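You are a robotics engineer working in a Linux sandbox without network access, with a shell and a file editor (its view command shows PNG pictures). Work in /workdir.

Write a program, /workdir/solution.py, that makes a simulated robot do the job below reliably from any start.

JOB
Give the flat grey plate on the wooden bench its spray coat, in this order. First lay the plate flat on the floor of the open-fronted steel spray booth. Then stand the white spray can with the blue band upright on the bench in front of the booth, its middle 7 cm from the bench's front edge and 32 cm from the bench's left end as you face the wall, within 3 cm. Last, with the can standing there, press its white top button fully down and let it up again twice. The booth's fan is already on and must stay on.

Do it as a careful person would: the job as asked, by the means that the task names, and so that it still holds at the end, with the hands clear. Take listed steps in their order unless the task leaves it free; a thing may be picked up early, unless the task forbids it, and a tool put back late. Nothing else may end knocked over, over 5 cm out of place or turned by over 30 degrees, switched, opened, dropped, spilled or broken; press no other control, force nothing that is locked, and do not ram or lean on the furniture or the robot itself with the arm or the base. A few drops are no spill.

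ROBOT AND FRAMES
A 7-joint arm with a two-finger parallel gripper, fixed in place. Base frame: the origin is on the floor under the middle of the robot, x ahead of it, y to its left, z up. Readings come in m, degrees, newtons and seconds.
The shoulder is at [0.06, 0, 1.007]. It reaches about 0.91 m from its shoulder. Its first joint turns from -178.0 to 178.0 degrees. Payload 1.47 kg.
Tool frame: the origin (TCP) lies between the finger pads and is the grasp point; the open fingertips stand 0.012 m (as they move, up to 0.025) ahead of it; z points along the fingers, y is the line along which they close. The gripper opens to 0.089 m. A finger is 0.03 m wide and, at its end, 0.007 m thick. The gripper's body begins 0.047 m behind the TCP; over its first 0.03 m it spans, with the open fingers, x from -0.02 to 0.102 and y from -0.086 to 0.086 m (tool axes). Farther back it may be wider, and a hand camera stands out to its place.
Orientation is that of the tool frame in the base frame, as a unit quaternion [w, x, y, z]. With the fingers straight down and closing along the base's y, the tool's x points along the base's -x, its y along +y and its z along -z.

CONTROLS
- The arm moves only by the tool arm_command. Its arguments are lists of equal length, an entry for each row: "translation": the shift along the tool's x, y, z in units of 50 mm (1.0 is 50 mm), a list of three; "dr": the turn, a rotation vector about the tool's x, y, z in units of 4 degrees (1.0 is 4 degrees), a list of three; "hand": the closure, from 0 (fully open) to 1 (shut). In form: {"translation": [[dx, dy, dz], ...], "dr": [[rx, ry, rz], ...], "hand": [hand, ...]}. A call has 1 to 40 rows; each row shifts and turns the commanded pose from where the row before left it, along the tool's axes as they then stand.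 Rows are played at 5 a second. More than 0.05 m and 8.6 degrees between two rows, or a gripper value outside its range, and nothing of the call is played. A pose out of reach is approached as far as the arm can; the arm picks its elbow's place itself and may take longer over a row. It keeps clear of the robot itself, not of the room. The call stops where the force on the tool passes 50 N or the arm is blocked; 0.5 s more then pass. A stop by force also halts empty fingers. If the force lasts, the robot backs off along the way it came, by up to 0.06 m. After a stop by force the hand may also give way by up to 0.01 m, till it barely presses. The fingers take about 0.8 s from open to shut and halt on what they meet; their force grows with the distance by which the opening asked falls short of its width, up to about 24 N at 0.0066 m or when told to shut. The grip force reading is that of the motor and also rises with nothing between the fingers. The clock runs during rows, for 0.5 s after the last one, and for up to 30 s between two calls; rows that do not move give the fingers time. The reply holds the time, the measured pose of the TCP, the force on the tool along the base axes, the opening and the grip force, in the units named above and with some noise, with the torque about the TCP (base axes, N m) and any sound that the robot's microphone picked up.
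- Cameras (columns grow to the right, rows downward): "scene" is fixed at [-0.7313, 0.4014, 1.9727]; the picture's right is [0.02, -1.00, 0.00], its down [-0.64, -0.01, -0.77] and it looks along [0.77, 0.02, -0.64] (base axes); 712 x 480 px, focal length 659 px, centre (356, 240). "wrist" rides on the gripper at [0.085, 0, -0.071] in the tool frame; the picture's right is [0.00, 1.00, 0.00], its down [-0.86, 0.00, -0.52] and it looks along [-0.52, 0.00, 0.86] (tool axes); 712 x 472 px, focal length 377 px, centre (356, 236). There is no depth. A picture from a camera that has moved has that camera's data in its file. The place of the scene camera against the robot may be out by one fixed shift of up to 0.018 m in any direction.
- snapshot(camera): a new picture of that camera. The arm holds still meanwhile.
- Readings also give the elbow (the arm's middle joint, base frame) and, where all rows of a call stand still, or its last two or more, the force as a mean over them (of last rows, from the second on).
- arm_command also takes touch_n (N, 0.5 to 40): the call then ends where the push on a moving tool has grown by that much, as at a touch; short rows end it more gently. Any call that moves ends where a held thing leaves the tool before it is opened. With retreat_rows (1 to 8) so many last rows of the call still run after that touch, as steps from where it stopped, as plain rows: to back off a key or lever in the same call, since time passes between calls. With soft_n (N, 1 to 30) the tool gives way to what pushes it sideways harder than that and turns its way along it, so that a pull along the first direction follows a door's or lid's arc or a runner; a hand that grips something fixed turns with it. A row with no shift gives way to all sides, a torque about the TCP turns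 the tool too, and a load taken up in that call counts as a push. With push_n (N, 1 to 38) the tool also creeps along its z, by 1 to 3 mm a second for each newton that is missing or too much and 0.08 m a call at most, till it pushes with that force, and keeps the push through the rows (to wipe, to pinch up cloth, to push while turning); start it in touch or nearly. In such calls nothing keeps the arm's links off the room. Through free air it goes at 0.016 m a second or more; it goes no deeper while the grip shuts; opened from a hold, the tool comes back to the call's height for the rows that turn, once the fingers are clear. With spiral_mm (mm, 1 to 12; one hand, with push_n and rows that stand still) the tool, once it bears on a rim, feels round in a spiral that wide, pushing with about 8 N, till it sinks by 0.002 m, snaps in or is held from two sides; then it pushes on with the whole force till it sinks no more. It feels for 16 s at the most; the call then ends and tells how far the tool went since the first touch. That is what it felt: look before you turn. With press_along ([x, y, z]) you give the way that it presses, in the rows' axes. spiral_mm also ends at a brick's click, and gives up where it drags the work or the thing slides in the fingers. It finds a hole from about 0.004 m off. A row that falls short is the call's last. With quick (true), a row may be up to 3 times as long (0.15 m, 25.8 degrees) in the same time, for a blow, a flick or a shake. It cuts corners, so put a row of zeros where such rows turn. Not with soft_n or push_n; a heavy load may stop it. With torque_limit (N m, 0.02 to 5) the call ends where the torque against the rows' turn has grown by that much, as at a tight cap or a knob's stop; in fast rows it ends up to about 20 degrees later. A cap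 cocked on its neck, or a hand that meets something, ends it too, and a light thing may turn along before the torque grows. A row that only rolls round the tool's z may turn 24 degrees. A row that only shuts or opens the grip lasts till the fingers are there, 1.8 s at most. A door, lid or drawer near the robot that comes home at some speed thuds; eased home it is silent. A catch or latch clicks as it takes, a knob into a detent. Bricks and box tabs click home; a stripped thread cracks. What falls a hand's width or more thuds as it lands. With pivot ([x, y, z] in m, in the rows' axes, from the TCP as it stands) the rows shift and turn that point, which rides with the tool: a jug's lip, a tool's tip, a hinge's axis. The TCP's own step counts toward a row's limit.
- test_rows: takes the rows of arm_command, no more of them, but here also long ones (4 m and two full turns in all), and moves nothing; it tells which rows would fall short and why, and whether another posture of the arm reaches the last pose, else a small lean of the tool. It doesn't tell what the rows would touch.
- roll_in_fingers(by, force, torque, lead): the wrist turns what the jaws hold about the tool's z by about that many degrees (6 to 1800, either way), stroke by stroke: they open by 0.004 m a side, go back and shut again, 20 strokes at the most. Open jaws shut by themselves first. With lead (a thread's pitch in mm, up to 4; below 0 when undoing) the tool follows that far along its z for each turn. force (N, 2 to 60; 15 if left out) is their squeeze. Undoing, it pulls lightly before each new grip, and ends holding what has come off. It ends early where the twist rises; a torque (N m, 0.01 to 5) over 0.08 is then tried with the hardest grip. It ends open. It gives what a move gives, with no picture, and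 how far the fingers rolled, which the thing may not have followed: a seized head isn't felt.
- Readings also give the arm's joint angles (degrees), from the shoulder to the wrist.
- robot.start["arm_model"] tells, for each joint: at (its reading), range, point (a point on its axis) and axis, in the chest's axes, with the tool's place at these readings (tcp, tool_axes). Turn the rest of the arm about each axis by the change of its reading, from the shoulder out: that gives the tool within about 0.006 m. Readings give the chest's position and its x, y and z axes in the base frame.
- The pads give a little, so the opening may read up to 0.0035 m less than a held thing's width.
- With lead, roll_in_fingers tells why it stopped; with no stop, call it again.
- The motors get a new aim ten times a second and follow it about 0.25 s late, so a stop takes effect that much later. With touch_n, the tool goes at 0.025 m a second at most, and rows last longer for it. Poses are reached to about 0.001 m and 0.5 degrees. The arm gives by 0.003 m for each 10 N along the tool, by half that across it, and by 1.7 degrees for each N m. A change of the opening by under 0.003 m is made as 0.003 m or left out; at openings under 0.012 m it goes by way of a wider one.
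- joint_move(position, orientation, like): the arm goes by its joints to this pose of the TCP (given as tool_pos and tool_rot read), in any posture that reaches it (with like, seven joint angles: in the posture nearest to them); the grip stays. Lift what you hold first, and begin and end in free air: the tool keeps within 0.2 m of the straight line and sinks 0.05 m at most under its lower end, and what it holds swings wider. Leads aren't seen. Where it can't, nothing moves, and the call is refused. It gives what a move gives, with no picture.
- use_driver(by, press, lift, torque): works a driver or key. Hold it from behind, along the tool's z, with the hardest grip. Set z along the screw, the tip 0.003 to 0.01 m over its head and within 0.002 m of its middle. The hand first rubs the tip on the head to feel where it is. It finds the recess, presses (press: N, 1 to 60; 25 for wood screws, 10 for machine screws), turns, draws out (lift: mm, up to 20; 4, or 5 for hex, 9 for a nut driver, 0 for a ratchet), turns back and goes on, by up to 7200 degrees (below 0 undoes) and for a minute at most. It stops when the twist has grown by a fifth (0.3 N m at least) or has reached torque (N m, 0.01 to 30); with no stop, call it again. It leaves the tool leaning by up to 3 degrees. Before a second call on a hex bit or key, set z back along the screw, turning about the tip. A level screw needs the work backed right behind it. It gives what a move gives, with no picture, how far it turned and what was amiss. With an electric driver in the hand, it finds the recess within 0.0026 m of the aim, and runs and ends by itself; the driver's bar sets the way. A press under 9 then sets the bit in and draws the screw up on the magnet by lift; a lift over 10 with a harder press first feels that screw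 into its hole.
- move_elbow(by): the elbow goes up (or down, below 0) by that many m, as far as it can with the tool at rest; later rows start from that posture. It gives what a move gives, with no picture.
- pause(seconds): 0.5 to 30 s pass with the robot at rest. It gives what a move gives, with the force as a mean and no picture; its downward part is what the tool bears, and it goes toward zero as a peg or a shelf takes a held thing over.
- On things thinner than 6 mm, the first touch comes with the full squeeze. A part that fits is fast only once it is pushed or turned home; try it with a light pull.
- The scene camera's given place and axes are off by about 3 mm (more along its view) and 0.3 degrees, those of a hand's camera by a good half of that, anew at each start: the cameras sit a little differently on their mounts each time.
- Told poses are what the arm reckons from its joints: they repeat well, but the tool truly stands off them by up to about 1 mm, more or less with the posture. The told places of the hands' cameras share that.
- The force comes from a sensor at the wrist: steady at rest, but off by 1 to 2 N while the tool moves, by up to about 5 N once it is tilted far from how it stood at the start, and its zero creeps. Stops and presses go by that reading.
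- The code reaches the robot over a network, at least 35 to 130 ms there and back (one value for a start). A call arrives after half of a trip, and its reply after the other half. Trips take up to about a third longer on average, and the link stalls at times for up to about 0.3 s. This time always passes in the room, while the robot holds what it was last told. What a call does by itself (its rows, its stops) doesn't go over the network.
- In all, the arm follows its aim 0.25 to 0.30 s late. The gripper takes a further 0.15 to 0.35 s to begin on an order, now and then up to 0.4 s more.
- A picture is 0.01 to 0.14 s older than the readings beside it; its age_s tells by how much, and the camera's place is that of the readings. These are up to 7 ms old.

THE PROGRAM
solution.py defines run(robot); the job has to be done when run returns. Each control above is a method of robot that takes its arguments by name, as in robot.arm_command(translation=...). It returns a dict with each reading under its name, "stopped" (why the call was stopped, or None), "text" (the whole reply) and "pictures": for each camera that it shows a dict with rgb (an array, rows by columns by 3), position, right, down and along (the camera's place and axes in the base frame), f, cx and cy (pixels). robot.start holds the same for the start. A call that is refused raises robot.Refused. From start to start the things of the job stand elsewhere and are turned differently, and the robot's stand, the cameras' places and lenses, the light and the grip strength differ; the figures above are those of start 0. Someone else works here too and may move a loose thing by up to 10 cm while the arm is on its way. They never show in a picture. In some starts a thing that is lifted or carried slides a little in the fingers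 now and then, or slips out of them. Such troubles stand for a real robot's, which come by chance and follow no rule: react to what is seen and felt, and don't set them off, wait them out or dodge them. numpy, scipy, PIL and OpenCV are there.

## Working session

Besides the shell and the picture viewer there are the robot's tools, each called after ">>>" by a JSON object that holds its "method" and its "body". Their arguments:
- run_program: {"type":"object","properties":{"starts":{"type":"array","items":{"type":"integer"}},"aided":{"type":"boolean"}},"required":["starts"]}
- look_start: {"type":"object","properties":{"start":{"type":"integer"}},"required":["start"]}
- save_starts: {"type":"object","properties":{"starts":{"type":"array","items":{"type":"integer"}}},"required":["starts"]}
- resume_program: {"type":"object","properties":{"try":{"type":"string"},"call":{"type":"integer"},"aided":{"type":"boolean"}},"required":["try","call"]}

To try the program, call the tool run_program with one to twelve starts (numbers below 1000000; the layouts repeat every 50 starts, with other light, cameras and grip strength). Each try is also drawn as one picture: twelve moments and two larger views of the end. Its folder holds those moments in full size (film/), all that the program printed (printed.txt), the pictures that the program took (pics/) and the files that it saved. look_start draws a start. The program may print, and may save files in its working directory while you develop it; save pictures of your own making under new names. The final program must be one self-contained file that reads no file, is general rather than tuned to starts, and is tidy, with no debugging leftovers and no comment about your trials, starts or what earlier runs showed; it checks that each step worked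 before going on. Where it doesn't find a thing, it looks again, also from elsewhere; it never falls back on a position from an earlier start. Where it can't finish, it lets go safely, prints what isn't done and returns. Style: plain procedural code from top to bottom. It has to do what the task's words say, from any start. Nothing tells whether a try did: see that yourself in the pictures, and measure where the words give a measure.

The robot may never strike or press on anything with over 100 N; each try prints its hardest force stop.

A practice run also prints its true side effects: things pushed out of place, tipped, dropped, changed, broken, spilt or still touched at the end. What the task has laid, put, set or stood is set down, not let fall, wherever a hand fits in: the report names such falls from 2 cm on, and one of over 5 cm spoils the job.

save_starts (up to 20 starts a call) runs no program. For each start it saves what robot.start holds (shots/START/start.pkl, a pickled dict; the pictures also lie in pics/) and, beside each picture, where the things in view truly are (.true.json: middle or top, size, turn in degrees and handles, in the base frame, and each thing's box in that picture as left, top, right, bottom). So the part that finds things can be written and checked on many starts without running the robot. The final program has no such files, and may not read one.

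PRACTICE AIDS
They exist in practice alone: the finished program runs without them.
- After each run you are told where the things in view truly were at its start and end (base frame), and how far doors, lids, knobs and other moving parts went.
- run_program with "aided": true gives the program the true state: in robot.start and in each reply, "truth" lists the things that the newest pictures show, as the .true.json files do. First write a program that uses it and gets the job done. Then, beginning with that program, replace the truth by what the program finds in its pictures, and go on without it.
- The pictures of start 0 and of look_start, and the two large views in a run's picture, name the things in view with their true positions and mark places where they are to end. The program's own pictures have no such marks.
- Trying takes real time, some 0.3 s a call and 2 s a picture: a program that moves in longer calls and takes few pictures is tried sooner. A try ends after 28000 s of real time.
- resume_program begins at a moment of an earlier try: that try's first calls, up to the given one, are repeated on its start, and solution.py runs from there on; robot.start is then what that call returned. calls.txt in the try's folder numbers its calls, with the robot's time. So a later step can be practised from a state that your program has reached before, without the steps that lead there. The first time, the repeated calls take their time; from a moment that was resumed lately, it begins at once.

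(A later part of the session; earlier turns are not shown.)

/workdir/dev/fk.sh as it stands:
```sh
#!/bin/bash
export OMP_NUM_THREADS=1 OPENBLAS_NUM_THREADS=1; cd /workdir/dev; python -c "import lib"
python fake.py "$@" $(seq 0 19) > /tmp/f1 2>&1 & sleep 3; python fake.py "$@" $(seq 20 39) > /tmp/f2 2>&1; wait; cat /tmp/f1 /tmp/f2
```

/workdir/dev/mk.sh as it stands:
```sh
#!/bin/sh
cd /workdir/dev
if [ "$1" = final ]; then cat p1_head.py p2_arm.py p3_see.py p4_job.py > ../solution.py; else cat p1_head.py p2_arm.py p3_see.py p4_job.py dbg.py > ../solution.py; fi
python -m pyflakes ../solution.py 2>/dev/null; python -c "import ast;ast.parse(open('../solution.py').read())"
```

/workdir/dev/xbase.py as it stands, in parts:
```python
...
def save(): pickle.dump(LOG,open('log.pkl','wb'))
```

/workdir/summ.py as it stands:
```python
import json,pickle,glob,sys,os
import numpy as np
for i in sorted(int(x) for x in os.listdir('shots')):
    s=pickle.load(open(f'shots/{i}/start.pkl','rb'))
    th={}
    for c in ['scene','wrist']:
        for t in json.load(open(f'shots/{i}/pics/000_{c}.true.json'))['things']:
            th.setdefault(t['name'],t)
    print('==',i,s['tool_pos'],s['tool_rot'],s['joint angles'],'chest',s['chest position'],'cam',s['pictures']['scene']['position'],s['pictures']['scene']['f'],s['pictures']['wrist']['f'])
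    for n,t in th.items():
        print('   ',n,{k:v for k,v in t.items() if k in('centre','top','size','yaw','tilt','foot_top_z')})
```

>>> {"method": "run_program", "body": {"starts": [37,14,31,2], "aided": true}}

```text
start 37: the program ran to its end; ended at 336 s after 266 calls; force stops 0; side effects: none; picture: runs/026_start37/film.png
truly, at the start (base frame, m): primed frame badge middle [0.671, -0.025, 0.904], turned 142.0 degrees; spray booth floor top [0.276, 0.629, 0.904], turned -45.0 degrees; blue spray paint can middle [0.626, -0.018, 1.0], turned -128.0 degrees; paint bench top top [0.47, 0.357, 0.9], turned 45.0 degrees; spray can button middle [0.626, -0.018, 1.104], slid to -0.0 (shut 0.0, open 0.004); spray booth fan switch middle [0.197, 0.438, 1.34], turned to 90.0 degrees (shut 0.0, open 90.0)
truly, at the end (base frame, m): primed frame badge middle [0.279, 0.621, 0.908], turned 101.0 degrees; spray booth floor top [0.276, 0.629, 0.904], turned -45.0 degrees; blue spray paint can middle [0.07, 0.428, 0.992], turned -39.0 degrees; paint bench top top [0.47, 0.357, 0.9], turned 45.0 degrees; spray can button middle [0.07, 0.428, 1.096], slid to -0.0 (shut 0.0, open 0.004); spray booth fan switch middle [0.197, 0.438, 1.34], turned to 90.0 degrees (shut 0.0, open 90.0); drying cabinet door middle [0.669, 0.051, 1.133], turned to 0.0 degrees (shut 0.0, open 110.0)
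truly, parts that move: spray can button slides from 0 (shut) to 4 (open) mm: -0 at the start, -0 to 4 on the way, -0 at the end; spray booth fan switch turns from 0 (shut) to 90 (open) degrees: 90 at the start, 90 to 90 on the way, 90 at the end; drying cabinet door turns from 0 (shut) to 110 (open) degrees: 0 at the start, 0 to 0 on the way, 0 at the end; drying cabinet start key slides from 0 (shut) to 4 (open) mm: -0 at the start, -0 to -0 on the way, -0 at the end
Done: the plate lies in the booth, the can stands on its spot, and its button was pressed twice.

start 14: the program ran to its end; ended at 275 s after 218 calls; force stops 0; side effects: none; picture: runs/026_start14/film.png
truly, at the start (base frame, m): primed frame badge middle [0.348, 0.277, 0.904], turned 42.0 degrees; spray booth floor top [0.311, 0.665, 0.904], turned -45.0 degrees; blue spray paint can middle [0.362, 0.321, 1.0], turned 132.0 degrees; paint bench top top [0.506, 0.392, 0.9], turned 45.0 degrees; spray can button middle [0.362, 0.321, 1.104], slid to -0.0 (shut 0.0, open 0.004)
truly, at the end (base frame, m): primed frame badge middle [0.316, 0.655, 0.908], turned 39.0 degrees; spray booth floor top [0.311, 0.665, 0.904], turned -45.0 degrees; blue spray paint can middle [0.107, 0.46, 0.992], turned -168.0 degrees; paint bench top top [0.506, 0.392, 0.9], turned 45.0 degrees; spray can button middle [0.107, 0.46, 1.096], slid to -0.0 (shut 0.0, open 0.004); spray booth fan switch middle [0.233, 0.473, 1.34], turned to 90.0 degrees (shut 0.0, open 90.0); drying cabinet door middle [0.704, 0.086, 1.133], turned to 0.0 degrees (shut 0.0, open 110.0)
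truly, parts that move: spray can button slides from 0 (shut) to 4 (open) mm: -0 at the start, -0 to 4 on the way, -0 at the end; drying cabinet door turns from 0 (shut) to 110 (open) degrees: 0 at the start, 0 to 0 on the way, 0 at the end; drying cabinet start key slides from 0 (shut) to 4 (open) mm: -0 at the start, -0 to -0 on the way, -0 at the end; spray booth fan switch turns from 0 (shut) to 90 (open) degrees: 90 at the start, 90 to 90 on the way, 90 at the end
Done: the plate lies in the booth, the can stands on its spot, and its button was pressed twice.

start 31: the program ran to its end; ended at 307 s after 259 calls; force stops 0; side effects: none; picture: runs/026_start31/film.png
truly, at the start (base frame, m): primed frame badge middle [0.424, -0.403, 0.904], turned -3.0 degrees; spray booth floor top [0.64, 0.1, 0.904], turned -90.0 degrees; blue spray paint can middle [0.465, -0.383, 1.0], turned 87.0 degrees; paint bench top top [0.585, -0.23, 0.9], turned 0.0 degrees; spray can button middle [0.465, -0.383, 1.104], slid to -0.0 (shut 0.0, open 0.004); spray booth fan switch middle [0.449, 0.02, 1.34], turned to 90.0 degrees (shut 0.0, open 90.0)
truly, at the end (base frame, m): primed frame badge middle [0.637, 0.089, 0.908], turned 24.0 degrees; spray booth floor top [0.64, 0.1, 0.904], turned -90.0 degrees; blue spray paint can middle [0.352, 0.1, 0.992], turned -151.0 degrees; paint bench top top [0.585, -0.23, 0.9], turned 0.0 degrees; spray booth fan switch middle [0.449, 0.02, 1.34], turned to 90.0 degrees (shut 0.0, open 90.0); drying cabinet door middle [0.509, -0.587, 1.133], turned to 0.0 degrees (shut 0.0, open 110.0)
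truly, parts that move: spray can button slides from 0 (shut) to 4 (open) mm: -0 at the start, -0 to 4 on the way, -0 at the end; spray booth fan switch turns from 0 (shut) to 90 (open) degrees: 90 at the start, 90 to 90 on the way, 90 at the end; drying cabinet door turns from 0 (shut) to 110 (open) degrees: 0 at the start, 0 to 0 on the way, 0 at the end; drying cabinet start key slides from 0 (shut) to 4 (open) mm: -0 at the start, -0 to -0 on the way, -0 at the end
Done: the plate lies in the booth, the can stands on its spot, and its button was pressed twice.

start 2: the program ran to its end; ended at 301 s after 252 calls; force stops 0; side effects: none; picture: runs/026_start2/film.png
truly, at the start (base frame, m): primed frame badge middle [0.435, 0.395, 0.904], turned -130.0 degrees; spray booth floor top [0.1, 0.64, 0.904], turned 0.0 degrees; blue spray paint can middle [0.427, 0.35, 1.0], turned -40.0 degrees; paint bench top top [0.43, 0.585, 0.9], turned 90.0 degrees; spray can button middle [0.427, 0.35, 1.104], slid to -0.0 (shut 0.0, open 0.004)
truly, at the end (base frame, m): primed frame badge middle [0.111, 0.639, 0.908], turned -94.0 degrees; spray booth floor top [0.1, 0.64, 0.904], turned 0.0 degrees; blue spray paint can middle [0.1, 0.35, 0.992], turned 75.0 degrees; paint bench top top [0.43, 0.585, 0.9], turned 90.0 degrees; spray can button middle [0.1, 0.35, 1.096], slid to -0.0 (shut 0.0, open 0.004); spray booth fan switch middle [0.18, 0.449, 1.34], turned to 90.0 degrees (shut 0.0, open 90.0); drying cabinet door middle [0.787, 0.509, 1.133], turned to 0.0 degrees (shut 0.0, open 110.0)
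truly, parts that move: spray can button slides from 0 (shut) to 4 (open) mm: -0 at the start, -0 to 4 on the way, -0 at the end; drying cabinet door turns from 0 (shut) to 110 (open) degrees: 0 at the start, 0 to 0 on the way, 0 at the end; drying cabinet start key slides from 0 (shut) to 4 (open) mm: -0 at the start, -0 to -0 on the way, -0 at the end; spray booth fan switch turns from 0 (shut) to 90 (open) degrees: 90 at the start, 90 to 90 on the way, 90 at the end
Done: the plate lies in the booth, the can stands on its spot, and its button was pressed twice.
```

```bash
cd /workdir/dev; python summ.py 026 | cut -c1-135; for s in 37 14 31 2; do echo "== $s"; grep -h "reach_can>slide_to" ../runs/026_start$s/log.txt | sed 's/.* t[0-9.]* //; s/J\[[^]]*\]//; s/M\[.*//' | tr -s ' ' | awk 'NR%2==0' | head -3; done; grep -h "draw_plate_out>play" ../runs/026_start37/log.txt | sed 's/.* t[0-9.]* //; s/J\[[^]]*\]//; s/M\[[^]]*\]//' | cut -c1-110; grep -A1 "draw_plate_out>seek>look" ../runs/026_start37/log.txt | cut -c1-170
```

```text
026_start2 Done t300.5 pics 37 ref 0 flip 0 carryF 0 liftF 0 lifts 3 canF 0 plF 2 btn 2/0 noroute 0 seeksurv 1 reach 0 minc 0.011 | [0.
026_start14 Done t275.2 pics 31 ref 0 flip 0 carryF 0 liftF 0 lifts 3 canF 0 plF 0 btn 2/0 noroute 0 seeksurv 1 reach 0 minc 0.020 | [0
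026_start31 Done t306.7 pics 31 ref 0 flip 0 carryF 0 liftF 0 lifts 3 canF 0 plF 0 btn 2/0 noroute 0 seeksurv 1 reach 0 minc 0.023 | [0
026_start37 Done t336.1 pics 32 ref 0 flip 0 carryF 0 liftF 0 lifts 3 canF 0 plF 1 btn 2/0 noroute 5 seeksurv 1 reach 0 minc 0.014 | [1
== 37
[ 1.0256 0.1426 0.1456 80.6123 48.026 ] F[-0.3, 0.2, -0.2] 
[ 0.1954 0.0746 0.1392 166.4038 35.0104] F[0.2, -0.2, -0.2] 
== 14
[ 0.6038 0.1477 0.1465 129.4698 47.9727] F[0.1, 0.1, -0.1] 
[ 0.0926 0.0818 0.1391 129.699 34.766 ] F[0.4, 0.1, 0.4] 
== 31
[ 0.8007 0.1778 0.1448 76.7248 58.0241] F[-0.3, -0.2, 0.1] 
[ 0.0947 0.082 0.1395 136.8716 35.3341] F[0.1, 0.5, 0.0] 
== 2
[ 0.6439 0.065 0.1457 58.6493 35.1212] F[0.1, 0.3, 0.1] 
[ 0.095 0.0842 0.1389 177.5102 35.0545] F[-0.6, 0.1, -0.4] 
[ 1.0504  0.1432  0.034  87.9403 54.9754]  F[-0.4, 0.1, 0.4]  g0.0/22.5 c0.033 STOP stopped in row 16: the for
[ 1.0107  0.0736  0.0339 87.7219 55.1607]  F[1.7, 0.3, 3.7]  g0.0/21.7 c0.041   
[ 1.0097  0.0735  0.0613 87.7099 54.871 ]  F[-0.2, 0.0, -0.6]  g0.0/22.6 c0.066   
#117 PIC 17 wrist reach_plate>draw_plate_out>seek>look | prime [1.02  0.111 0.004] yaw 16 tilt 0 | blue  [0.189 0.075 0.092] yaw 9 tilt 0 btn -0.0 | box o [1.261 0.12  0.
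   plate_fits (0.4s) -> ['[ 1.0202  0.1103 -0.0004 16.1923] 0.92 76', '[ 1.0203  0.1103 -0.0005 16.2801] 0.86 76', '[ 1.0203  0.1103 -0.0005 16.2611] 0.88 76', '[ 1.0203 
```

```bash
cd /workdir/dev; grep "PIC.*reach_plate\|   reach_plate" ../runs/026_start2/log.txt | sed 's/| blue.*//' | cut -c1-130; ./fk.sh > /tmp/plain; grep -c " OK " /tmp/plain; grep -v " OK " /tmp/plain | cut -c1-200; grep -o "reach_can([-0-9]*,[0-9]*)" /tmp/plain | sed 's/.*,//' | sort | uniq -c; SYN=1 TIGHT=1 ./fk.sh -p 2 > /tmp/t2;  grep -c " OK " /tmp/t2; grep -v " OK " /tmp/t2 | sed 's/cpu.*j2 -[0-9]*//' | cut -c1-220
```

```text
#97 PIC 17 wrist arrange>lay_plate>reach_plate>look | prime [0.655 0.115 0.004] yaw 50 tilt 0 
#99 PIC 18 wrist arrange>lay_plate>reach_plate>look | prime [0.661 0.192 0.004] yaw 51 tilt 0 
#101 PIC 19 wrist lay_plate>reach_plate>seek>look | prime [0.661 0.192 0.004] yaw 51 tilt 0 
   reach_plate (2.6s) -> None
#105 PIC 20 wrist arrange>lay_plate>reach_plate>look | prime [0.661 0.192 0.004] yaw 51 tilt 0 
#107 PIC 21 wrist lay_plate>reach_plate>seek>look | prime [0.661 0.192 0.004] yaw 51 tilt 0 
   reach_plate (3.0s) -> None
#115 PIC 22 wrist arrange>lay_plate>reach_plate>look | prime [0.661 0.192 0.004] yaw 51 tilt 0 
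#117 PIC 23 wrist arrange>lay_plate>reach_plate>look | prime [0.661 0.192 0.004] yaw 51 tilt 0 
#119 PIC 24 wrist arrange>lay_plate>reach_plate>look | prime [0.661 0.192 0.004] yaw 51 tilt 0 
   reach_plate (2.6s) -> (10, 0)
40
     73 35)
      6 48)
      1 58)
34
```

```bash
cd /workdir/dev; grep -A1 "PIC \(19\|20\|21\) " ../runs/026_start2/log.txt | grep fits | cut -c1-200; grep "^#10[456] " ../runs/026_start2/log.txt | cut -c1-150; grep ",58)" /tmp/plain | cut -c1-220; ./mk.sh final; awk 'length>120' ../solution.py | wc -l; md5sum ../solution.py
```

```text
   plate_fits (0.5s) -> ['[  0.6297   0.188    0.0017 140.6643] 0.62 58']
   plate_fits (0.8s) -> ['[ 0.6596  0.1914 -0.001  50.662 ] 0.98 60', '[ 0.6597  0.1913 -0.0008 50.7457] 0.85 60']
   plate_fits (0.7s) -> ['[ 0.6598  0.1914 -0.001  50.6695] 0.92 60', '[ 0.6598  0.1914 -0.0011 50.6395] 0.93 60', '[ 0.6598  0.1914 -0.0011 50.6266] 0.95 60']
#104 joint reach_plate>travel>hop>move_joints t126.8 [  0.6445   0.1767   0.1463 -39.2477 -20.1056] J[33 23 13 75 14 83 83] F[-0.2, 0.3, -0.3] M[-0.03
#105 PIC 20 wrist arrange>lay_plate>reach_plate>look | prime [0.661 0.192 0.004] yaw 51 tilt 0 | blue  [0.09  0.085 0.092] yaw 79 tilt 0 btn -0.0
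#106 arm_c arrange>lay_plate>reach_plate>play t128.6 [  0.6433   0.1764   0.1465 -39.5803 -19.8585] J[33 22 13 76 14 82 83] F[-0.3, 0.2, -0.3] M[-0.02
31 OK cpu 9 clock 205 calls 207 minc (0.026, 'spray>hover_over_button>tr>travel>hop') minz 0.013 elbow 0.15 room 4 j2 -69 reach_can(77,58) ->167@0.1 reach_pla(-93,-20) ->-66@0.3 reach_can(130,35) ->49@0.3 hover_ove(19,0)
0
c69bfca9f0ea3eebf658444a5cd5d885  ../solution.py
```

>>> {"method": "run_program", "body": {"starts": [80,81,82,84,87,88]}}

```text
start 80: the program ran to its end; ended at 355 s after 292 calls; force stops 0; side effects: none; picture: runs/027_start80/film.png
truly, at the start (base frame, m): primed frame badge middle [0.412, -0.445, 0.904], turned 49.0 degrees; spray booth floor top [0.69, 0.25, 0.904], turned -90.0 degrees; blue spray paint can middle [0.421, -0.4, 1.0], turned 139.0 degrees; paint bench top top [0.635, -0.08, 0.9], turned 0.0 degrees; spray can button middle [0.421, -0.4, 1.104], slid to -0.0 (shut 0.0, open 0.004); spray booth fan switch middle [0.499, 0.17, 1.34], turned to 90.0 degrees (shut 0.0, open 90.0)
truly, at the end (base frame, m): primed frame badge middle [0.687, 0.238, 0.908], turned 111.0 degrees; spray booth floor top [0.69, 0.25, 0.904], turned -90.0 degrees; blue spray paint can middle [0.401, 0.252, 0.992], turned 124.0 degrees; paint bench top top [0.635, -0.08, 0.9], turned 0.0 degrees; spray can button middle [0.401, 0.252, 1.096], slid to -0.0 (shut 0.0, open 0.004); spray booth fan switch middle [0.499, 0.17, 1.34], turned to 90.0 degrees (shut 0.0, open 90.0); drying cabinet door middle [0.559, -0.437, 1.133], turned to 0.0 degrees (shut 0.0, open 110.0)
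truly, parts that move: spray can button slides from 0 (shut) to 4 (open) mm: -0 at the start, -0 to 4 on the way, -0 at the end; spray booth fan switch turns from 0 (shut) to 90 (open) degrees: 90 at the start, 90 to 90 on the way, 90 at the end; drying cabinet door turns from 0 (shut) to 110 (open) degrees: 0 at the start, 0 to 0 on the way, 0 at the end; drying cabinet start key slides from 0 (shut) to 4 (open) mm: -0 at the start, -0 to -0 on the way, -0 at the end
Done: the plate lies in the booth, the can stands on its spot, and its button was pressed twice.

start 81: the program ran to its end; ended at 315 s after 257 calls; force stops 0; side effects: none; picture: runs/027_start81/film.png
truly, at the start (base frame, m): primed frame badge middle [0.424, -0.403, 0.904], turned -3.0 degrees; spray booth floor top [0.64, 0.1, 0.904], turned -90.0 degrees; blue spray paint can middle [0.465, -0.383, 1.0], turned 87.0 degrees; paint bench top top [0.585, -0.23, 0.9], turned 0.0 degrees; spray can button middle [0.465, -0.383, 1.104], slid to -0.0 (shut 0.0, open 0.004)
truly, at the end (base frame, m): primed frame badge middle [0.638, 0.092, 0.908], turned 24.0 degrees; spray booth floor top [0.64, 0.1, 0.904], turned -90.0 degrees; blue spray paint can middle [0.351, 0.102, 0.992], turned -150.0 degrees; paint bench top top [0.585, -0.23, 0.9], turned 0.0 degrees; spray can button middle [0.351, 0.102, 1.096], slid to -0.0 (shut 0.0, open 0.004); spray booth fan switch middle [0.449, 0.02, 1.34], turned to 90.0 degrees (shut 0.0, open 90.0); drying cabinet door middle [0.509, -0.587, 1.133], turned to 0.0 degrees (shut 0.0, open 110.0)
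truly, parts that move: spray can button slides from 0 (shut) to 4 (open) mm: -0 at the start, -0 to 4 on the way, -0 at the end; drying cabinet door turns from 0 (shut) to 110 (open) degrees: 0 at the start, 0 to 0 on the way, 0 at the end; drying cabinet start key slides from 0 (shut) to 4 (open) mm: -0 at the start, -0 to -0 on the way, -0 at the end; spray booth fan switch turns from 0 (shut) to 90 (open) degrees: 90 at the start, 90 to 90 on the way, 90 at the end
Done: the plate lies in the booth, the can stands on its spot, and its button was pressed twice.

start 82: the program ran to its end; ended at 299 s after 251 calls; force stops 0; side effects: none; picture: runs/027_start82/film.png
truly, at the start (base frame, m): primed frame badge middle [0.36, -0.531, 0.904], turned -25.0 degrees; spray booth floor top [0.64, 0.2, 0.904], turned -90.0 degrees; blue spray paint can middle [0.406, -0.528, 1.0], turned 65.0 degrees; paint bench top top [0.585, -0.13, 0.9], turned 0.0 degrees; spray can button middle [0.406, -0.528, 1.104], slid to -0.0 (shut 0.0, open 0.004); spray booth fan switch middle [0.449, 0.12, 1.34], turned to 90.0 degrees (shut 0.0, open 90.0); drying cabinet door middle [0.509, -0.487, 1.133], turned to 0.0 degrees (shut 0.0, open 110.0)
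truly, at the end (base frame, m): primed frame badge middle [0.638, 0.191, 0.908], turned -11.0 degrees; spray booth floor top [0.64, 0.2, 0.904], turned -90.0 degrees; blue spray paint can middle [0.35, 0.202, 0.992], turned 59.0 degrees; paint bench top top [0.585, -0.13, 0.9], turned 0.0 degrees; spray can button middle [0.35, 0.202, 1.096], slid to -0.0 (shut 0.0, open 0.004); spray booth fan switch middle [0.449, 0.12, 1.34], turned to 90.0 degrees (shut 0.0, open 90.0); drying cabinet door middle [0.509, -0.487, 1.133], turned to 0.0 degrees (shut 0.0, open 110.0)
truly, parts that move: spray can button slides from 0 (shut) to 4 (open) mm: -0 at the start, -0 to 4 on the way, -0 at the end; spray booth fan switch turns from 0 (shut) to 90 (open) degrees: 90 at the start, 90 to 90 on the way, 90 at the end; drying cabinet door turns from 0 (shut) to 110 (open) degrees: 0 at the start, 0 to 0 on the way, 0 at the end; drying cabinet start key slides from 0 (shut) to 4 (open) mm: -0 at the start, -0 to -0 on the way, -0 at the end
Done: the plate lies in the booth, the can stands on its spot, and its button was pressed twice.

start 84: the program ran to its end; ended at 320 s after 258 calls; force stops 0; side effects: none; picture: runs/027_start84/film.png
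truly, at the start (base frame, m): primed frame badge middle [0.522, -0.101, 0.904], turned -67.0 degrees; spray booth floor top [0.69, 0.25, 0.904], turned -90.0 degrees; blue spray paint can middle [0.558, -0.129, 1.0], turned 23.0 degrees; paint bench top top [0.635, -0.08, 0.9], turned 0.0 degrees; spray can button middle [0.559, -0.129, 1.104], slid to -0.0 (shut 0.0, open 0.004); spray booth fan switch middle [0.499, 0.17, 1.34], turned to 90.0 degrees (shut 0.0, open 90.0)
truly, at the end (base frame, m): primed frame badge middle [0.687, 0.24, 0.908], turned -99.0 degrees; spray booth floor top [0.69, 0.25, 0.904], turned -90.0 degrees; blue spray paint can middle [0.402, 0.25, 0.992], turned 10.0 degrees; paint bench top top [0.635, -0.08, 0.9], turned 0.0 degrees; spray can button middle [0.402, 0.25, 1.096], slid to -0.0 (shut 0.0, open 0.004); spray booth fan switch middle [0.499, 0.17, 1.34], turned to 90.0 degrees (shut 0.0, open 90.0); drying cabinet door middle [0.559, -0.437, 1.133], turned to 0.0 degrees (shut 0.0, open 110.0); box of gauze pads middle [0.45, -0.457, 0.952], turned 70.0 degrees
truly, parts that move: spray can button slides from 0 (shut) to 4 (open) mm: -0 at the start, -0 to 4 on the way, -0 at the end; spray booth fan switch turns from 0 (shut) to 90 (open) degrees: 90 at the start, 90 to 90 on the way, 90 at the end; drying cabinet door turns from 0 (shut) to 110 (open) degrees: 0 at the start, 0 to 0 on the way, 0 at the end; drying cabinet start key slides from 0 (shut) to 4 (open) mm: -0 at the start, -0 to -0 on the way, -0 at the end
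Done: the plate lies in the booth, the can stands on its spot, and its button was pressed twice.

start 87: the program ran to its end; ended at 343 s after 286 calls; force stops 0; side effects: none; picture: runs/027_start87/film.png
truly, at the start (base frame, m): primed frame badge middle [0.671, -0.025, 0.904], turned 142.0 degrees; spray booth floor top [0.276, 0.629, 0.904], turned -45.0 degrees; blue spray paint can middle [0.626, -0.018, 1.0], turned -128.0 degrees; paint bench top top [0.47, 0.357, 0.9], turned 45.0 degrees; spray can button middle [0.626, -0.018, 1.104], slid to -0.0 (shut 0.0, open 0.004); drying cabinet door middle [0.669, 0.051, 1.133], turned to 0.0 degrees (shut 0.0, open 110.0)
truly, at the end (base frame, m): primed frame badge middle [0.277, 0.619, 0.908], turned 101.0 degrees; spray booth floor top [0.276, 0.629, 0.904], turned -45.0 degrees; blue spray paint can middle [0.07, 0.427, 0.992], turned -40.0 degrees; paint bench top top [0.47, 0.357, 0.9], turned 45.0 degrees; drying cabinet door middle [0.669, 0.051, 1.133], turned to 0.0 degrees (shut 0.0, open 110.0)
truly, parts that move: spray can button slides from 0 (shut) to 4 (open) mm: -0 at the start, -0 to 4 on the way, -0 at the end; drying cabinet door turns from 0 (shut) to 110 (open) degrees: 0 at the start, 0 to 0 on the way, 0 at the end; spray booth fan switch turns from 0 (shut) to 90 (open) degrees: 90 at the start, 90 to 90 on the way, 90 at the end; drying cabinet start key slides from 0 (shut) to 4 (open) mm: -0 at the start, -0 to -0 on the way, -0 at the end
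Done: the plate lies in the booth, the can stands on its spot, and its button was pressed twice.

start 88: the program ran to its end; ended at 314 s after 267 calls; force stops 0; side effects: none; picture: runs/027_start88/film.png
truly, at the start (base frame, m): primed frame badge middle [0.687, -0.023, 0.904], turned 61.0 degrees; spray booth floor top [0.382, 0.594, 0.904], turned -45.0 degrees; blue spray paint can middle [0.686, 0.023, 1.0], turned 151.0 degrees; paint bench top top [0.576, 0.322, 0.9], turned 45.0 degrees; spray can button middle [0.686, 0.023, 1.104], slid to -0.0 (shut 0.0, open 0.004); spray booth fan switch middle [0.303, 0.402, 1.34], turned to 90.0 degrees (shut 0.0, open 90.0)
truly, at the end (base frame, m): primed frame badge middle [0.388, 0.583, 0.908], turned -14.0 degrees; spray booth floor top [0.382, 0.594, 0.904], turned -45.0 degrees; blue spray paint can middle [0.177, 0.39, 0.992], turned -123.0 degrees; paint bench top top [0.576, 0.322, 0.9], turned 45.0 degrees; spray can button middle [0.177, 0.39, 1.096], slid to -0.0 (shut 0.0, open 0.004); spray booth fan switch middle [0.303, 0.402, 1.34], turned to 90.0 degrees (shut 0.0, open 90.0); drying cabinet door middle [0.775, 0.015, 1.133], turned to 0.0 degrees (shut 0.0, open 110.0)
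truly, parts that move: spray can button slides from 0 (shut) to 4 (open) mm: -0 at the start, -0 to 4 on the way, -0 at the end; spray booth fan switch turns from 0 (shut) to 90 (open) degrees: 90 at the start, 90 to 90 on the way, 90 at the end; drying cabinet door turns from 0 (shut) to 110 (open) degrees: 0 at the start, 0 to 0 on the way, 0 at the end; drying cabinet start key slides from 0 (shut) to 4 (open) mm: -0 at the start, -0 to -0 on the way, -0 at the end
Done: the plate lies in the booth, the can stands on its spot, and its button was pressed twice.
```

>>> {"method": "run_program", "body": {"starts": [40,41,42,43,44,45,46,47,48,49]}}

```text
start 40: the program ran to its end; ended at 311 s after 259 calls; force stops 0; side effects: none; picture: runs/028_start40/film.png
truly, at the start (base frame, m): primed frame badge middle [0.566, 0.062, 0.904], turned 50.0 degrees; spray booth floor top [0.311, 0.665, 0.904], turned -45.0 degrees; blue spray paint can middle [0.574, 0.107, 1.0], turned 140.0 degrees; paint bench top top [0.506, 0.392, 0.9], turned 45.0 degrees; spray can button middle [0.574, 0.107, 1.104], slid to -0.0 (shut 0.0, open 0.004); drying cabinet door middle [0.704, 0.086, 1.133], turned to 0.0 degrees (shut 0.0, open 110.0)
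truly, at the end (base frame, m): primed frame badge middle [0.316, 0.656, 0.908], turned 99.0 degrees; spray booth floor top [0.311, 0.665, 0.904], turned -45.0 degrees; blue spray paint can middle [0.108, 0.461, 0.992], turned -133.0 degrees; spray can button middle [0.108, 0.461, 1.096], slid to -0.0 (shut 0.0, open 0.004); spray booth fan switch middle [0.233, 0.473, 1.34], turned to 90.0 degrees (shut 0.0, open 90.0); drying cabinet door middle [0.704, 0.086, 1.133], turned to 0.0 degrees (shut 0.0, open 110.0)
truly, parts that move: spray can button slides from 0 (shut) to 4 (open) mm: -0 at the start, -0 to 4 on the way, -0 at the end; drying cabinet door turns from 0 (shut) to 110 (open) degrees: 0 at the start, 0 to 0 on the way, 0 at the end; spray booth fan switch turns from 0 (shut) to 90 (open) degrees: 90 at the start, 90 to 90 on the way, 90 at the end; drying cabinet start key slides from 0 (shut) to 4 (open) mm: -0 at the start, -0 to -0 on the way, -0 at the end
Done: the plate lies in the booth, the can stands on its spot, and its button was pressed twice.

start 41: the program ran to its end; ended at 338 s after 287 calls; force stops 0; side effects: none; picture: runs/028_start41/film.png
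truly, at the start (base frame, m): primed frame badge middle [0.383, -0.425, 0.904], turned -75.0 degrees; spray booth floor top [0.64, 0.1, 0.904], turned -90.0 degrees; blue spray paint can middle [0.415, -0.458, 1.0], turned 15.0 degrees; paint bench top top [0.585, -0.23, 0.9], turned 0.0 degrees; spray can button middle [0.415, -0.458, 1.104], slid to -0.0 (shut 0.0, open 0.004); spray booth fan switch middle [0.449, 0.02, 1.34], turned to 90.0 degrees (shut 0.0, open 90.0)
truly, at the end (base frame, m): primed frame badge middle [0.635, 0.091, 0.908], turned -36.0 degrees; blue spray paint can middle [0.352, 0.102, 0.992], turned -17.0 degrees; paint bench top top [0.585, -0.23, 0.9], turned 0.0 degrees; spray can button middle [0.352, 0.102, 1.096], slid to -0.0 (shut 0.0, open 0.004); spray booth fan switch middle [0.449, 0.02, 1.34], turned to 90.0 degrees (shut 0.0, open 90.0); drying cabinet door middle [0.509, -0.587, 1.133], turned to 0.0 degrees (shut 0.0, open 110.0); box of gauze pads middle [0.4, -0.587, 0.952], turned 70.0 degrees
truly, parts that move: spray can button slides from 0 (shut) to 4 (open) mm: -0 at the start, -0 to 4 on the way, -0 at the end; spray booth fan switch turns from 0 (shut) to 90 (open) degrees: 90 at the start, 90 to 90 on the way, 90 at the end; drying cabinet door turns from 0 (shut) to 110 (open) degrees: 0 at the start, 0 to 0 on the way, 0 at the end; drying cabinet start key slides from 0 (shut) to 4 (open) mm: -0 at the start, -0 to -0 on the way, -0 at the end
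Done: the plate lies in the booth, the can stands on its spot, and its button was pressed twice.

start 42: the program ran to its end; ended at 252 s after 210 calls; force stops 0; side effects: none; picture: runs/028_start42/film.png
truly, at the start (base frame, m): primed frame badge middle [0.325, 0.206, 0.904], turned 28.0 degrees; spray booth floor top [0.311, 0.594, 0.904], turned -45.0 degrees; blue spray paint can middle [0.35, 0.245, 1.0], turned 118.0 degrees; spray can button middle [0.35, 0.245, 1.104], slid to -0.0 (shut 0.0, open 0.004); spray booth fan switch middle [0.233, 0.402, 1.34], turned to 90.0 degrees (shut 0.0, open 90.0)
truly, at the end (base frame, m): primed frame badge middle [0.318, 0.588, 0.908], turned 96.0 degrees; spray booth floor top [0.311, 0.594, 0.904], turned -45.0 degrees; blue spray paint can middle [0.106, 0.391, 0.992], turned 161.0 degrees; paint bench top top [0.506, 0.322, 0.9], turned 45.0 degrees; spray can button middle [0.106, 0.391, 1.096], slid to -0.0 (shut 0.0, open 0.004); spray booth fan switch middle [0.233, 0.402, 1.34], turned to 90.0 degrees (shut 0.0, open 90.0); drying cabinet door middle [0.704, 0.015, 1.133], turned to 0.0 degrees (shut 0.0, open 110.0); box of gauze pads middle [0.629, -0.063, 0.952], turned 115.0 degrees
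truly, parts that move: spray can button slides from 0 (shut) to 4 (open) mm: -0 at the start, -0 to 4 on the way, -0 at the end; spray booth fan switch turns from 0 (shut) to 90 (open) degrees: 90 at the start, 90 to 90 on the way, 90 at the end; drying cabinet door turns from 0 (shut) to 110 (open) degrees: 0 at the start, 0 to 0 on the way, 0 at the end; drying cabinet start key slides from 0 (shut) to 4 (open) mm: -0 at the start, -0 to -0 on the way, -0 at the end
Done: the plate lies in the booth, the can stands on its spot, and its button was pressed twice.

start 43: the program ran to its end; ended at 332 s after 288 calls; force stops 0; side effects: none; picture: runs/028_start43/film.png
truly, at the start (base frame, m): primed frame badge middle [0.699, -0.098, 0.904], turned -112.0 degrees; spray booth floor top [0.311, 0.594, 0.904], turned -45.0 degrees; blue spray paint can middle [0.705, -0.144, 1.0], turned -22.0 degrees; paint bench top top [0.506, 0.322, 0.9], turned 45.0 degrees; spray can button middle [0.705, -0.144, 1.104], slid to -0.0 (shut 0.0, open 0.004); spray booth fan switch middle [0.233, 0.402, 1.34], turned to 90.0 degrees (shut 0.0, open 90.0)
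truly, at the end (base frame, m): primed frame badge middle [0.317, 0.584, 0.908], turned 157.0 degrees; spray booth floor top [0.311, 0.594, 0.904], turned -45.0 degrees; blue spray paint can middle [0.103, 0.391, 0.992], turned 88.0 degrees; paint bench top top [0.506, 0.322, 0.9], turned 45.0 degrees; spray can button middle [0.103, 0.391, 1.096], slid to -0.0 (shut 0.0, open 0.004); spray booth fan switch middle [0.233, 0.402, 1.34], turned to 90.0 degrees (shut 0.0, open 90.0); drying cabinet door middle [0.704, 0.015, 1.133], turned to 0.0 degrees (shut 0.0, open 110.0)
truly, parts that move: spray can button slides from 0 (shut) to 4 (open) mm: -0 at the start, -0 to 4 on the way, -0 at the end; spray booth fan switch turns from 0 (shut) to 90 (open) degrees: 90 at the start, 90 to 90 on the way, 90 at the end; drying cabinet door turns from 0 (shut) to 110 (open) degrees: 0 at the start, 0 to 0 on the way, 0 at the end; drying cabinet start key slides from 0 (shut) to 4 (open) mm: -0 at the start, -0 to -0 on the way, -0 at the end
Done: the plate lies in the booth, the can stands on its spot, and its button was pressed twice.

start 44: the program ran to its end; ended at 270 s after 216 calls; force stops 0; side effects: none; picture: runs/028_start44/film.png
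truly, at the start (base frame, m): primed frame badge middle [0.531, 0.011, 0.904], turned 178.0 degrees; spray booth floor top [0.453, 0.523, 0.904], turned -45.0 degrees; blue spray paint can middle [0.49, -0.011, 1.0], turned -92.0 degrees; paint bench top top [0.647, 0.251, 0.9], turned 45.0 degrees; spray can button middle [0.49, -0.011, 1.104], slid to -0.0 (shut 0.0, open 0.004); spray booth fan switch middle [0.374, 0.332, 1.34], turned to 90.0 degrees (shut 0.0, open 90.0)
truly, at the end (base frame, m): primed frame badge middle [0.459, 0.515, 0.908], turned 172.0 degrees; spray booth floor top [0.453, 0.523, 0.904], turned -45.0 degrees; blue spray paint can middle [0.248, 0.321, 0.992], turned -16.0 degrees; paint bench top top [0.647, 0.251, 0.9], turned 45.0 degrees; spray can button middle [0.248, 0.321, 1.096], slid to -0.0 (shut 0.0, open 0.004); spray booth fan switch middle [0.374, 0.332, 1.34], turned to 90.0 degrees (shut 0.0, open 90.0); drying cabinet door middle [0.845, -0.055, 1.133], turned to 0.0 degrees (shut 0.0, open 110.0)
truly, parts that move: spray can button slides from 0 (shut) to 4 (open) mm: -0 at the start, -0 to 4 on the way, -0 at the end; spray booth fan switch turns from 0 (shut) to 90 (open) degrees: 90 at the start, 90 to 90 on the way, 90 at the end; drying cabinet door turns from 0 (shut) to 110 (open) degrees: 0 at the start, 0 to 0 on the way, 0 at the end; drying cabinet start key slides from 0 (shut) to 4 (open) mm: -0 at the start, -0 to -0 on the way, -0 at the end
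Done: the plate lies in the booth, the can stands on its spot, and its button was pressed twice.

start 45: the program ran to its end; ended at 380 s after 300 calls; force stops 0; side effects: none; picture: runs/028_start45/film.png
truly, at the start (base frame, m): primed frame badge middle [0.433, -0.301, 0.904], turned 34.0 degrees; spray booth floor top [0.69, 0.25, 0.904], turned -90.0 degrees; blue spray paint can middle [0.454, -0.26, 1.0], turned 124.0 degrees; paint bench top top [0.635, -0.08, 0.9], turned 0.0 degrees; spray can button middle [0.454, -0.26, 1.104], slid to -0.0 (shut 0.0, open 0.004); drying cabinet door middle [0.559, -0.437, 1.133], turned to 0.0 degrees (shut 0.0, open 110.0); spray booth fan switch middle [0.499, 0.17, 1.34], turned to 90.0 degrees (shut 0.0, open 90.0)
truly, at the end (base frame, m): primed frame badge middle [0.685, 0.236, 0.908], turned 81.0 degrees; spray booth floor top [0.69, 0.25, 0.904], turned -90.0 degrees; blue spray paint can middle [0.401, 0.251, 0.992], turned 120.0 degrees; paint bench top top [0.635, -0.08, 0.9], turned 0.0 degrees; spray booth fan switch middle [0.499, 0.17, 1.34], turned to 90.0 degrees (shut 0.0, open 90.0); drying cabinet door middle [0.559, -0.437, 1.133], turned to 0.0 degrees (shut 0.0, open 110.0)
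truly, parts that move: spray can button slides from 0 (shut) to 4 (open) mm: -0 at the start, -0 to 4 on the way, -0 at the end; drying cabinet door turns from 0 (shut) to 110 (open) degrees: 0 at the start, 0 to 0 on the way, 0 at the end; spray booth fan switch turns from 0 (shut) to 90 (open) degrees: 90 at the start, 90 to 90 on the way, 90 at the end; drying cabinet start key slides from 0 (shut) to 4 (open) mm: -0 at the start, -0 to -0 on the way, -0 at the end
Done: the plate lies in the booth, the can stands on its spot, and its button was pressed twice.

start 46: the program ran to its end; ended at 297 s after 248 calls; force stops 0; side effects: none; picture: runs/028_start46/film.png
truly, at the start (base frame, m): primed frame badge middle [0.54, -0.02, 0.904], turned 16.0 degrees; spray booth floor top [0.382, 0.523, 0.904], turned -45.0 degrees; blue spray paint can middle [0.573, 0.013, 1.0], turned 106.0 degrees; paint bench top top [0.576, 0.251, 0.9], turned 45.0 degrees; spray can button middle [0.573, 0.013, 1.104], slid to -0.0 (shut 0.0, open 0.004); spray booth fan switch middle [0.303, 0.332, 1.34], turned to 90.0 degrees (shut 0.0, open 90.0)
truly, at the end (base frame, m): primed frame badge middle [0.388, 0.513, 0.908], turned 42.0 degrees; spray booth floor top [0.382, 0.523, 0.904], turned -45.0 degrees; blue spray paint can middle [0.178, 0.319, 0.992], turned -111.0 degrees; paint bench top top [0.576, 0.251, 0.9], turned 45.0 degrees; spray can button middle [0.178, 0.319, 1.096], slid to -0.0 (shut 0.0, open 0.004); spray booth fan switch middle [0.303, 0.332, 1.34], turned to 90.0 degrees (shut 0.0, open 90.0); drying cabinet door middle [0.775, -0.055, 1.133], turned to 0.0 degrees (shut 0.0, open 110.0)
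truly, parts that move: spray can button slides from 0 (shut) to 4 (open) mm: -0 at the start, -0 to 4 on the way, -0 at the end; spray booth fan switch turns from 0 (shut) to 90 (open) degrees: 90 at the start, 90 to 90 on the way, 90 at the end; drying cabinet door turns from 0 (shut) to 110 (open) degrees: 0 at the start, 0 to 0 on the way, 0 at the end; drying cabinet start key slides from 0 (shut) to 4 (open) mm: -0 at the start, -0 to -0 on the way, -0 at the end
Done: the plate lies in the booth, the can stands on its spot, and its button was pressed twice.

start 47: the program ran to its end; ended at 252 s after 208 calls; force stops 0; side effects: none; picture: runs/028_start47/film.png
truly, at the start (base frame, m): primed frame badge middle [0.418, 0.165, 0.904], turned -11.0 degrees; spray booth floor top [0.523, 0.452, 0.904], turned -45.0 degrees; blue spray paint can middle [0.462, 0.179, 1.0], turned 79.0 degrees; paint bench top top [0.718, 0.18, 0.9], turned 45.0 degrees; spray can button middle [0.462, 0.179, 1.104], slid to -0.0 (shut 0.0, open 0.004); spray booth fan switch middle [0.445, 0.261, 1.34], turned to 90.0 degrees (shut 0.0, open 90.0)
truly, at the end (base frame, m): primed frame badge middle [0.528, 0.441, 0.908], turned -47.0 degrees; spray booth floor top [0.523, 0.452, 0.904], turned -45.0 degrees; blue spray paint can middle [0.318, 0.25, 0.992], turned 62.0 degrees; paint bench top top [0.718, 0.18, 0.9], turned 45.0 degrees; spray can button middle [0.318, 0.25, 1.096], slid to -0.0 (shut 0.0, open 0.004); spray booth fan switch middle [0.445, 0.261, 1.34], turned to 90.0 degrees (shut 0.0, open 90.0); box of gauze pads middle [0.814, -0.178, 0.952], turned 115.0 degrees; drying cabinet door middle [0.916, -0.126, 1.133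], turned to 0.0 degrees (shut 0.0, open 110.0)
truly, parts that move: spray can button slides from 0 (shut) to 4 (open) mm: -0 at the start, -0 to 4 on the way, -0 at the end; spray booth fan switch turns from 0 (shut) to 90 (open) degrees: 90 at the start, 90 to 90 on the way, 90 at the end; drying cabinet door turns from 0 (shut) to 110 (open) degrees: 0 at the start, 0 to 0 on the way, 0 at the end; drying cabinet start key slides from 0 (shut) to 4 (open) mm: -0 at the start, -0 to -0 on the way, -0 at the end
Done: the plate lies in the booth, the can stands on its spot, and its button was pressed twice.

start 48: the program ran to its end; ended at 339 s after 270 calls; force stops 0; side effects: none; picture: runs/028_start48/film.png
truly, at the start (base frame, m): primed frame badge middle [0.451, -0.562, 0.904], turned 112.0 degrees; spray booth floor top [0.69, 0.2, 0.904], turned -90.0 degrees; blue spray paint can middle [0.415, -0.533, 1.0], turned -158.0 degrees; paint bench top top [0.635, -0.13, 0.9], turned 0.0 degrees; spray can button middle [0.415, -0.533, 1.104], slid to -0.0 (shut 0.0, open 0.004); spray booth fan switch middle [0.499, 0.12, 1.34], turned to 90.0 degrees (shut 0.0, open 90.0); drying cabinet door middle [0.559, -0.487, 1.133], turned to 0.0 degrees (shut 0.0, open 110.0)
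truly, at the end (base frame, m): primed frame badge middle [0.685, 0.19, 0.908], turned 77.0 degrees; spray booth floor top [0.69, 0.2, 0.904], turned -90.0 degrees; blue spray paint can middle [0.401, 0.2, 0.992], turned -169.0 degrees; paint bench top top [0.635, -0.13, 0.9], turned 0.0 degrees; spray can button middle [0.401, 0.2, 1.096], slid to -0.0 (shut 0.0, open 0.004); spray booth fan switch middle [0.499, 0.12, 1.34], turned to 90.0 degrees (shut 0.0, open 90.0); drying cabinet door middle [0.559, -0.487, 1.133], turned to 0.0 degrees (shut 0.0, open 110.0)
truly, parts that move: spray can button slides from 0 (shut) to 4 (open) mm: -0 at the start, -0 to 4 on the way, -0 at the end; spray booth fan switch turns from 0 (shut) to 90 (open) degrees: 90 at the start, 90 to 90 on the way, 90 at the end; drying cabinet door turns from 0 (shut) to 110 (open) degrees: 0 at the start, 0 to 0 on the way, 0 at the end; drying cabinet start key slides from 0 (shut) to 4 (open) mm: -0 at the start, -0 to -0 on the way, -0 at the end
Done: the plate lies in the booth, the can stands on its spot, and its button was pressed twice.

start 49: the program ran to its end; ended at 287 s after 251 calls; force stops 0; side effects: none; picture: runs/028_start49/film.png
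truly, at the start (base frame, m): primed frame badge middle [0.591, -0.071, 0.904], turned -74.0 degrees; spray booth floor top [0.69, 0.3, 0.904], turned -90.0 degrees; blue spray paint can middle [0.624, -0.103, 1.0], turned 16.0 degrees; paint bench top top [0.635, -0.03, 0.9], turned 0.0 degrees; spray can button middle [0.624, -0.103, 1.104], slid to -0.0 (shut 0.0, open 0.004); spray booth fan switch middle [0.499, 0.22, 1.34], turned to 90.0 degrees (shut 0.0, open 90.0)
truly, at the end (base frame, m): primed frame badge middle [0.686, 0.29, 0.908], turned -110.0 degrees; spray booth floor top [0.69, 0.3, 0.904], turned -90.0 degrees; blue spray paint can middle [0.402, 0.302, 0.992], turned 37.0 degrees; paint bench top top [0.635, -0.03, 0.9], turned 0.0 degrees; spray can button middle [0.402, 0.302, 1.096], slid to -0.0 (shut 0.0, open 0.004); spray booth fan switch middle [0.499, 0.22, 1.34], turned to 90.0 degrees (shut 0.0, open 90.0); drying cabinet door middle [0.559, -0.387, 1.133], turned to 0.0 degrees (shut 0.0, open 110.0); box of gauze pads middle [0.45, -0.421, 0.952], turned 70.0 degrees
truly, parts that move: spray can button slides from 0 (shut) to 4 (open) mm: -0 at the start, -0 to 4 on the way, -0 at the end; spray booth fan switch turns from 0 (shut) to 90 (open) degrees: 90 at the start, 90 to 90 on the way, 90 at the end; drying cabinet door turns from 0 (shut) to 110 (open) degrees: 0 at the start, 0 to 0 on the way, 0 at the end; drying cabinet start key slides from 0 (shut) to 4 (open) mm: -0 at the start, -0 to -0 on the way, -0 at the end
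Done: the plate lies in the booth, the can stands on its spot, and its button was pressed twice.
```

```bash
cd /workdir; python - <<'E'
import numpy as np,glob
from PIL import Image
# bench top middle, its turn; can; plate (base frame, from the run's report)
D={40:((.506,.392),45,(.108,.461),(.316,.656)),41:((.585,-.23),0,(.352,.102),(.635,.091)),42:((.506,.322),45,(.106,.391),(.318,.588)),43:((.506,.322),45,(.103,.391),(.317,.584)),44:((.647,.251),45,(.248,.321),(.459,.515)),45:((.635,-.08),0,(.401,.251),(.685,.236)),46:((.576,.251),45,(.178,.319),(.388,.513)),47:((.718,.18),45,(.318,.25),(.528,.441)),48:((.635,-.13),0,(.401,.2),(.685,.19)),49:((.635,-.03),0,(.402,.302),(.686,.29))}
for k,(m,t,c,p) in D.items():
    a=np.radians(t-90); R=np.array([[np.cos(a),np.sin(a)],[-np.sin(a),np.cos(a)]])
    f=lambda x:R@(np.array(x)-m)+(.65,.305)
    C=[l.split()[-1][0] for l in open(f'runs/028_start{k}/calls.txt') if l.strip()]
    s=''.join(C)
    import re
    print(k,'can off %.1f mm'%(1000*np.linalg.norm(f(c)-(.32,.07))),'plate',f(p).round(3),'carries',[len(x) for x in re.findall(r'ap{1,2}(j+(?:pj+)*)',s)])
im=Image.new('RGB',(1600,1000))
for i,k in enumerate(D):
    F=Image.open(f'runs/028_start{k}/film.png'); im.paste(F.crop((20,600,620,1000)).resize((400,333)),(400*(i%4),333*(i//4)))
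im.save('pics/c.png')
E
md5sum solution.py runs/028_start45/solution.py
```

```text
40 can off 2.4 mm plate [0.329 0.357] carries [51, 50, 12]
41 can off 2.8 mm plate [0.329 0.355] carries [26, 18, 39, 9, 8]
42 can off 1.9 mm plate [0.329 0.36 ] carries [28, 30, 7]
43 can off 3.9 mm plate [0.331 0.357] carries [64, 42, 16, 11]
44 can off 2.9 mm plate [0.33  0.359] carries [36, 31, 15]
45 can off 1.4 mm plate [0.334 0.355] carries [29, 8, 8, 4, 13, 8, 5, 11]
46 can off 1.7 mm plate [0.332 0.357] carries [47, 39, 16]
47 can off 2.9 mm plate [0.331 0.355] carries [23, 18, 15]
48 can off 1.0 mm plate [0.33  0.355] carries [50, 43, 12]
49 can off 2.8 mm plate [0.33  0.356] carries [42, 37, 12]
c69bfca9f0ea3eebf658444a5cd5d885  solution.py
c69bfca9f0ea3eebf658444a5cd5d885  runs/028_start45/solution.py
```

View /workdir/pics/c.png

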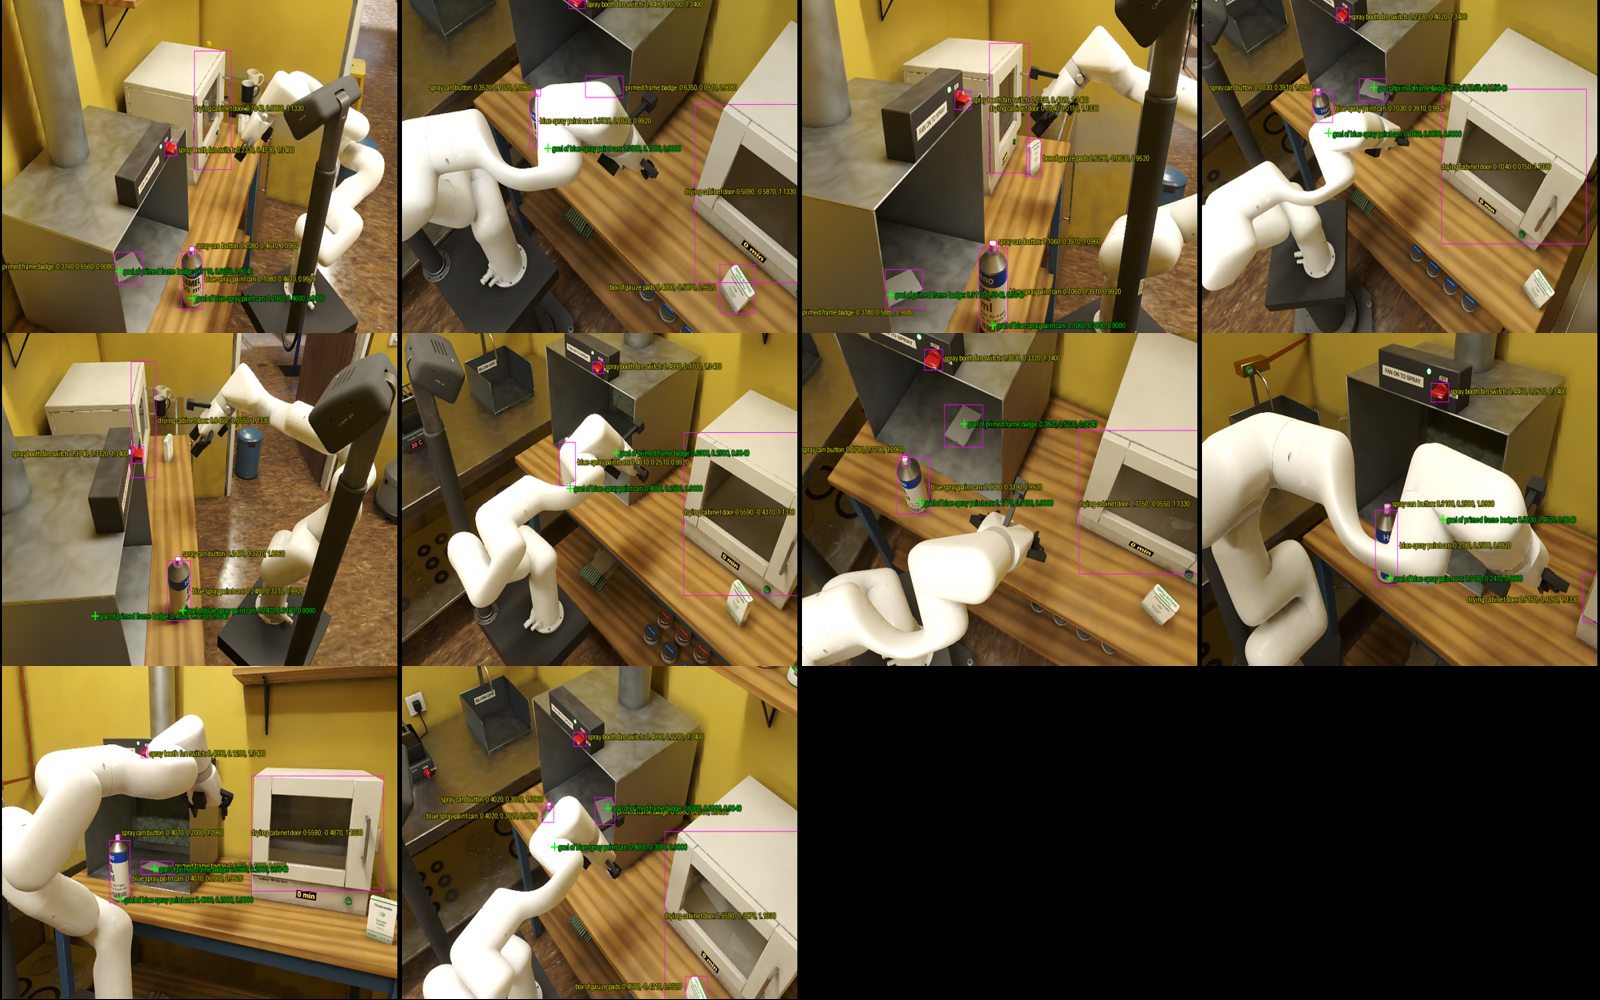

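```bash
cd /workdir; python - <<'E'
import re,glob
for d in sorted(glob.glob('runs/027_*')):
    s=''.join(l.split()[-1][0] for l in open(d+'/calls.txt') if l.strip())
    print(d,[len(x) for x in re.findall(r'ap{1,2}(j+(?:pj+)*)',s)])
E
grep -n "#" solution.py | grep -iv "\-\-\-\-" | cut -c1-110 | grep -i "start\|trial\|run\|test\|debug"; ls -la solution.py
```

```text
runs/027_start80 [45, 52, 6, 6]
runs/027_start81 [44, 41, 15]
runs/027_start82 [50, 45, 14]
runs/027_start84 [38, 31, 5, 7]
runs/027_start87 [51, 45, 7]
runs/027_start88 [51, 63, 11]
-rw-r--r-- 1 agent agent 61050 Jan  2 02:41 solution.pygrep: warning: stray \ before -
grep: warning: stray \ before -
grep: warning: stray \ before -
```

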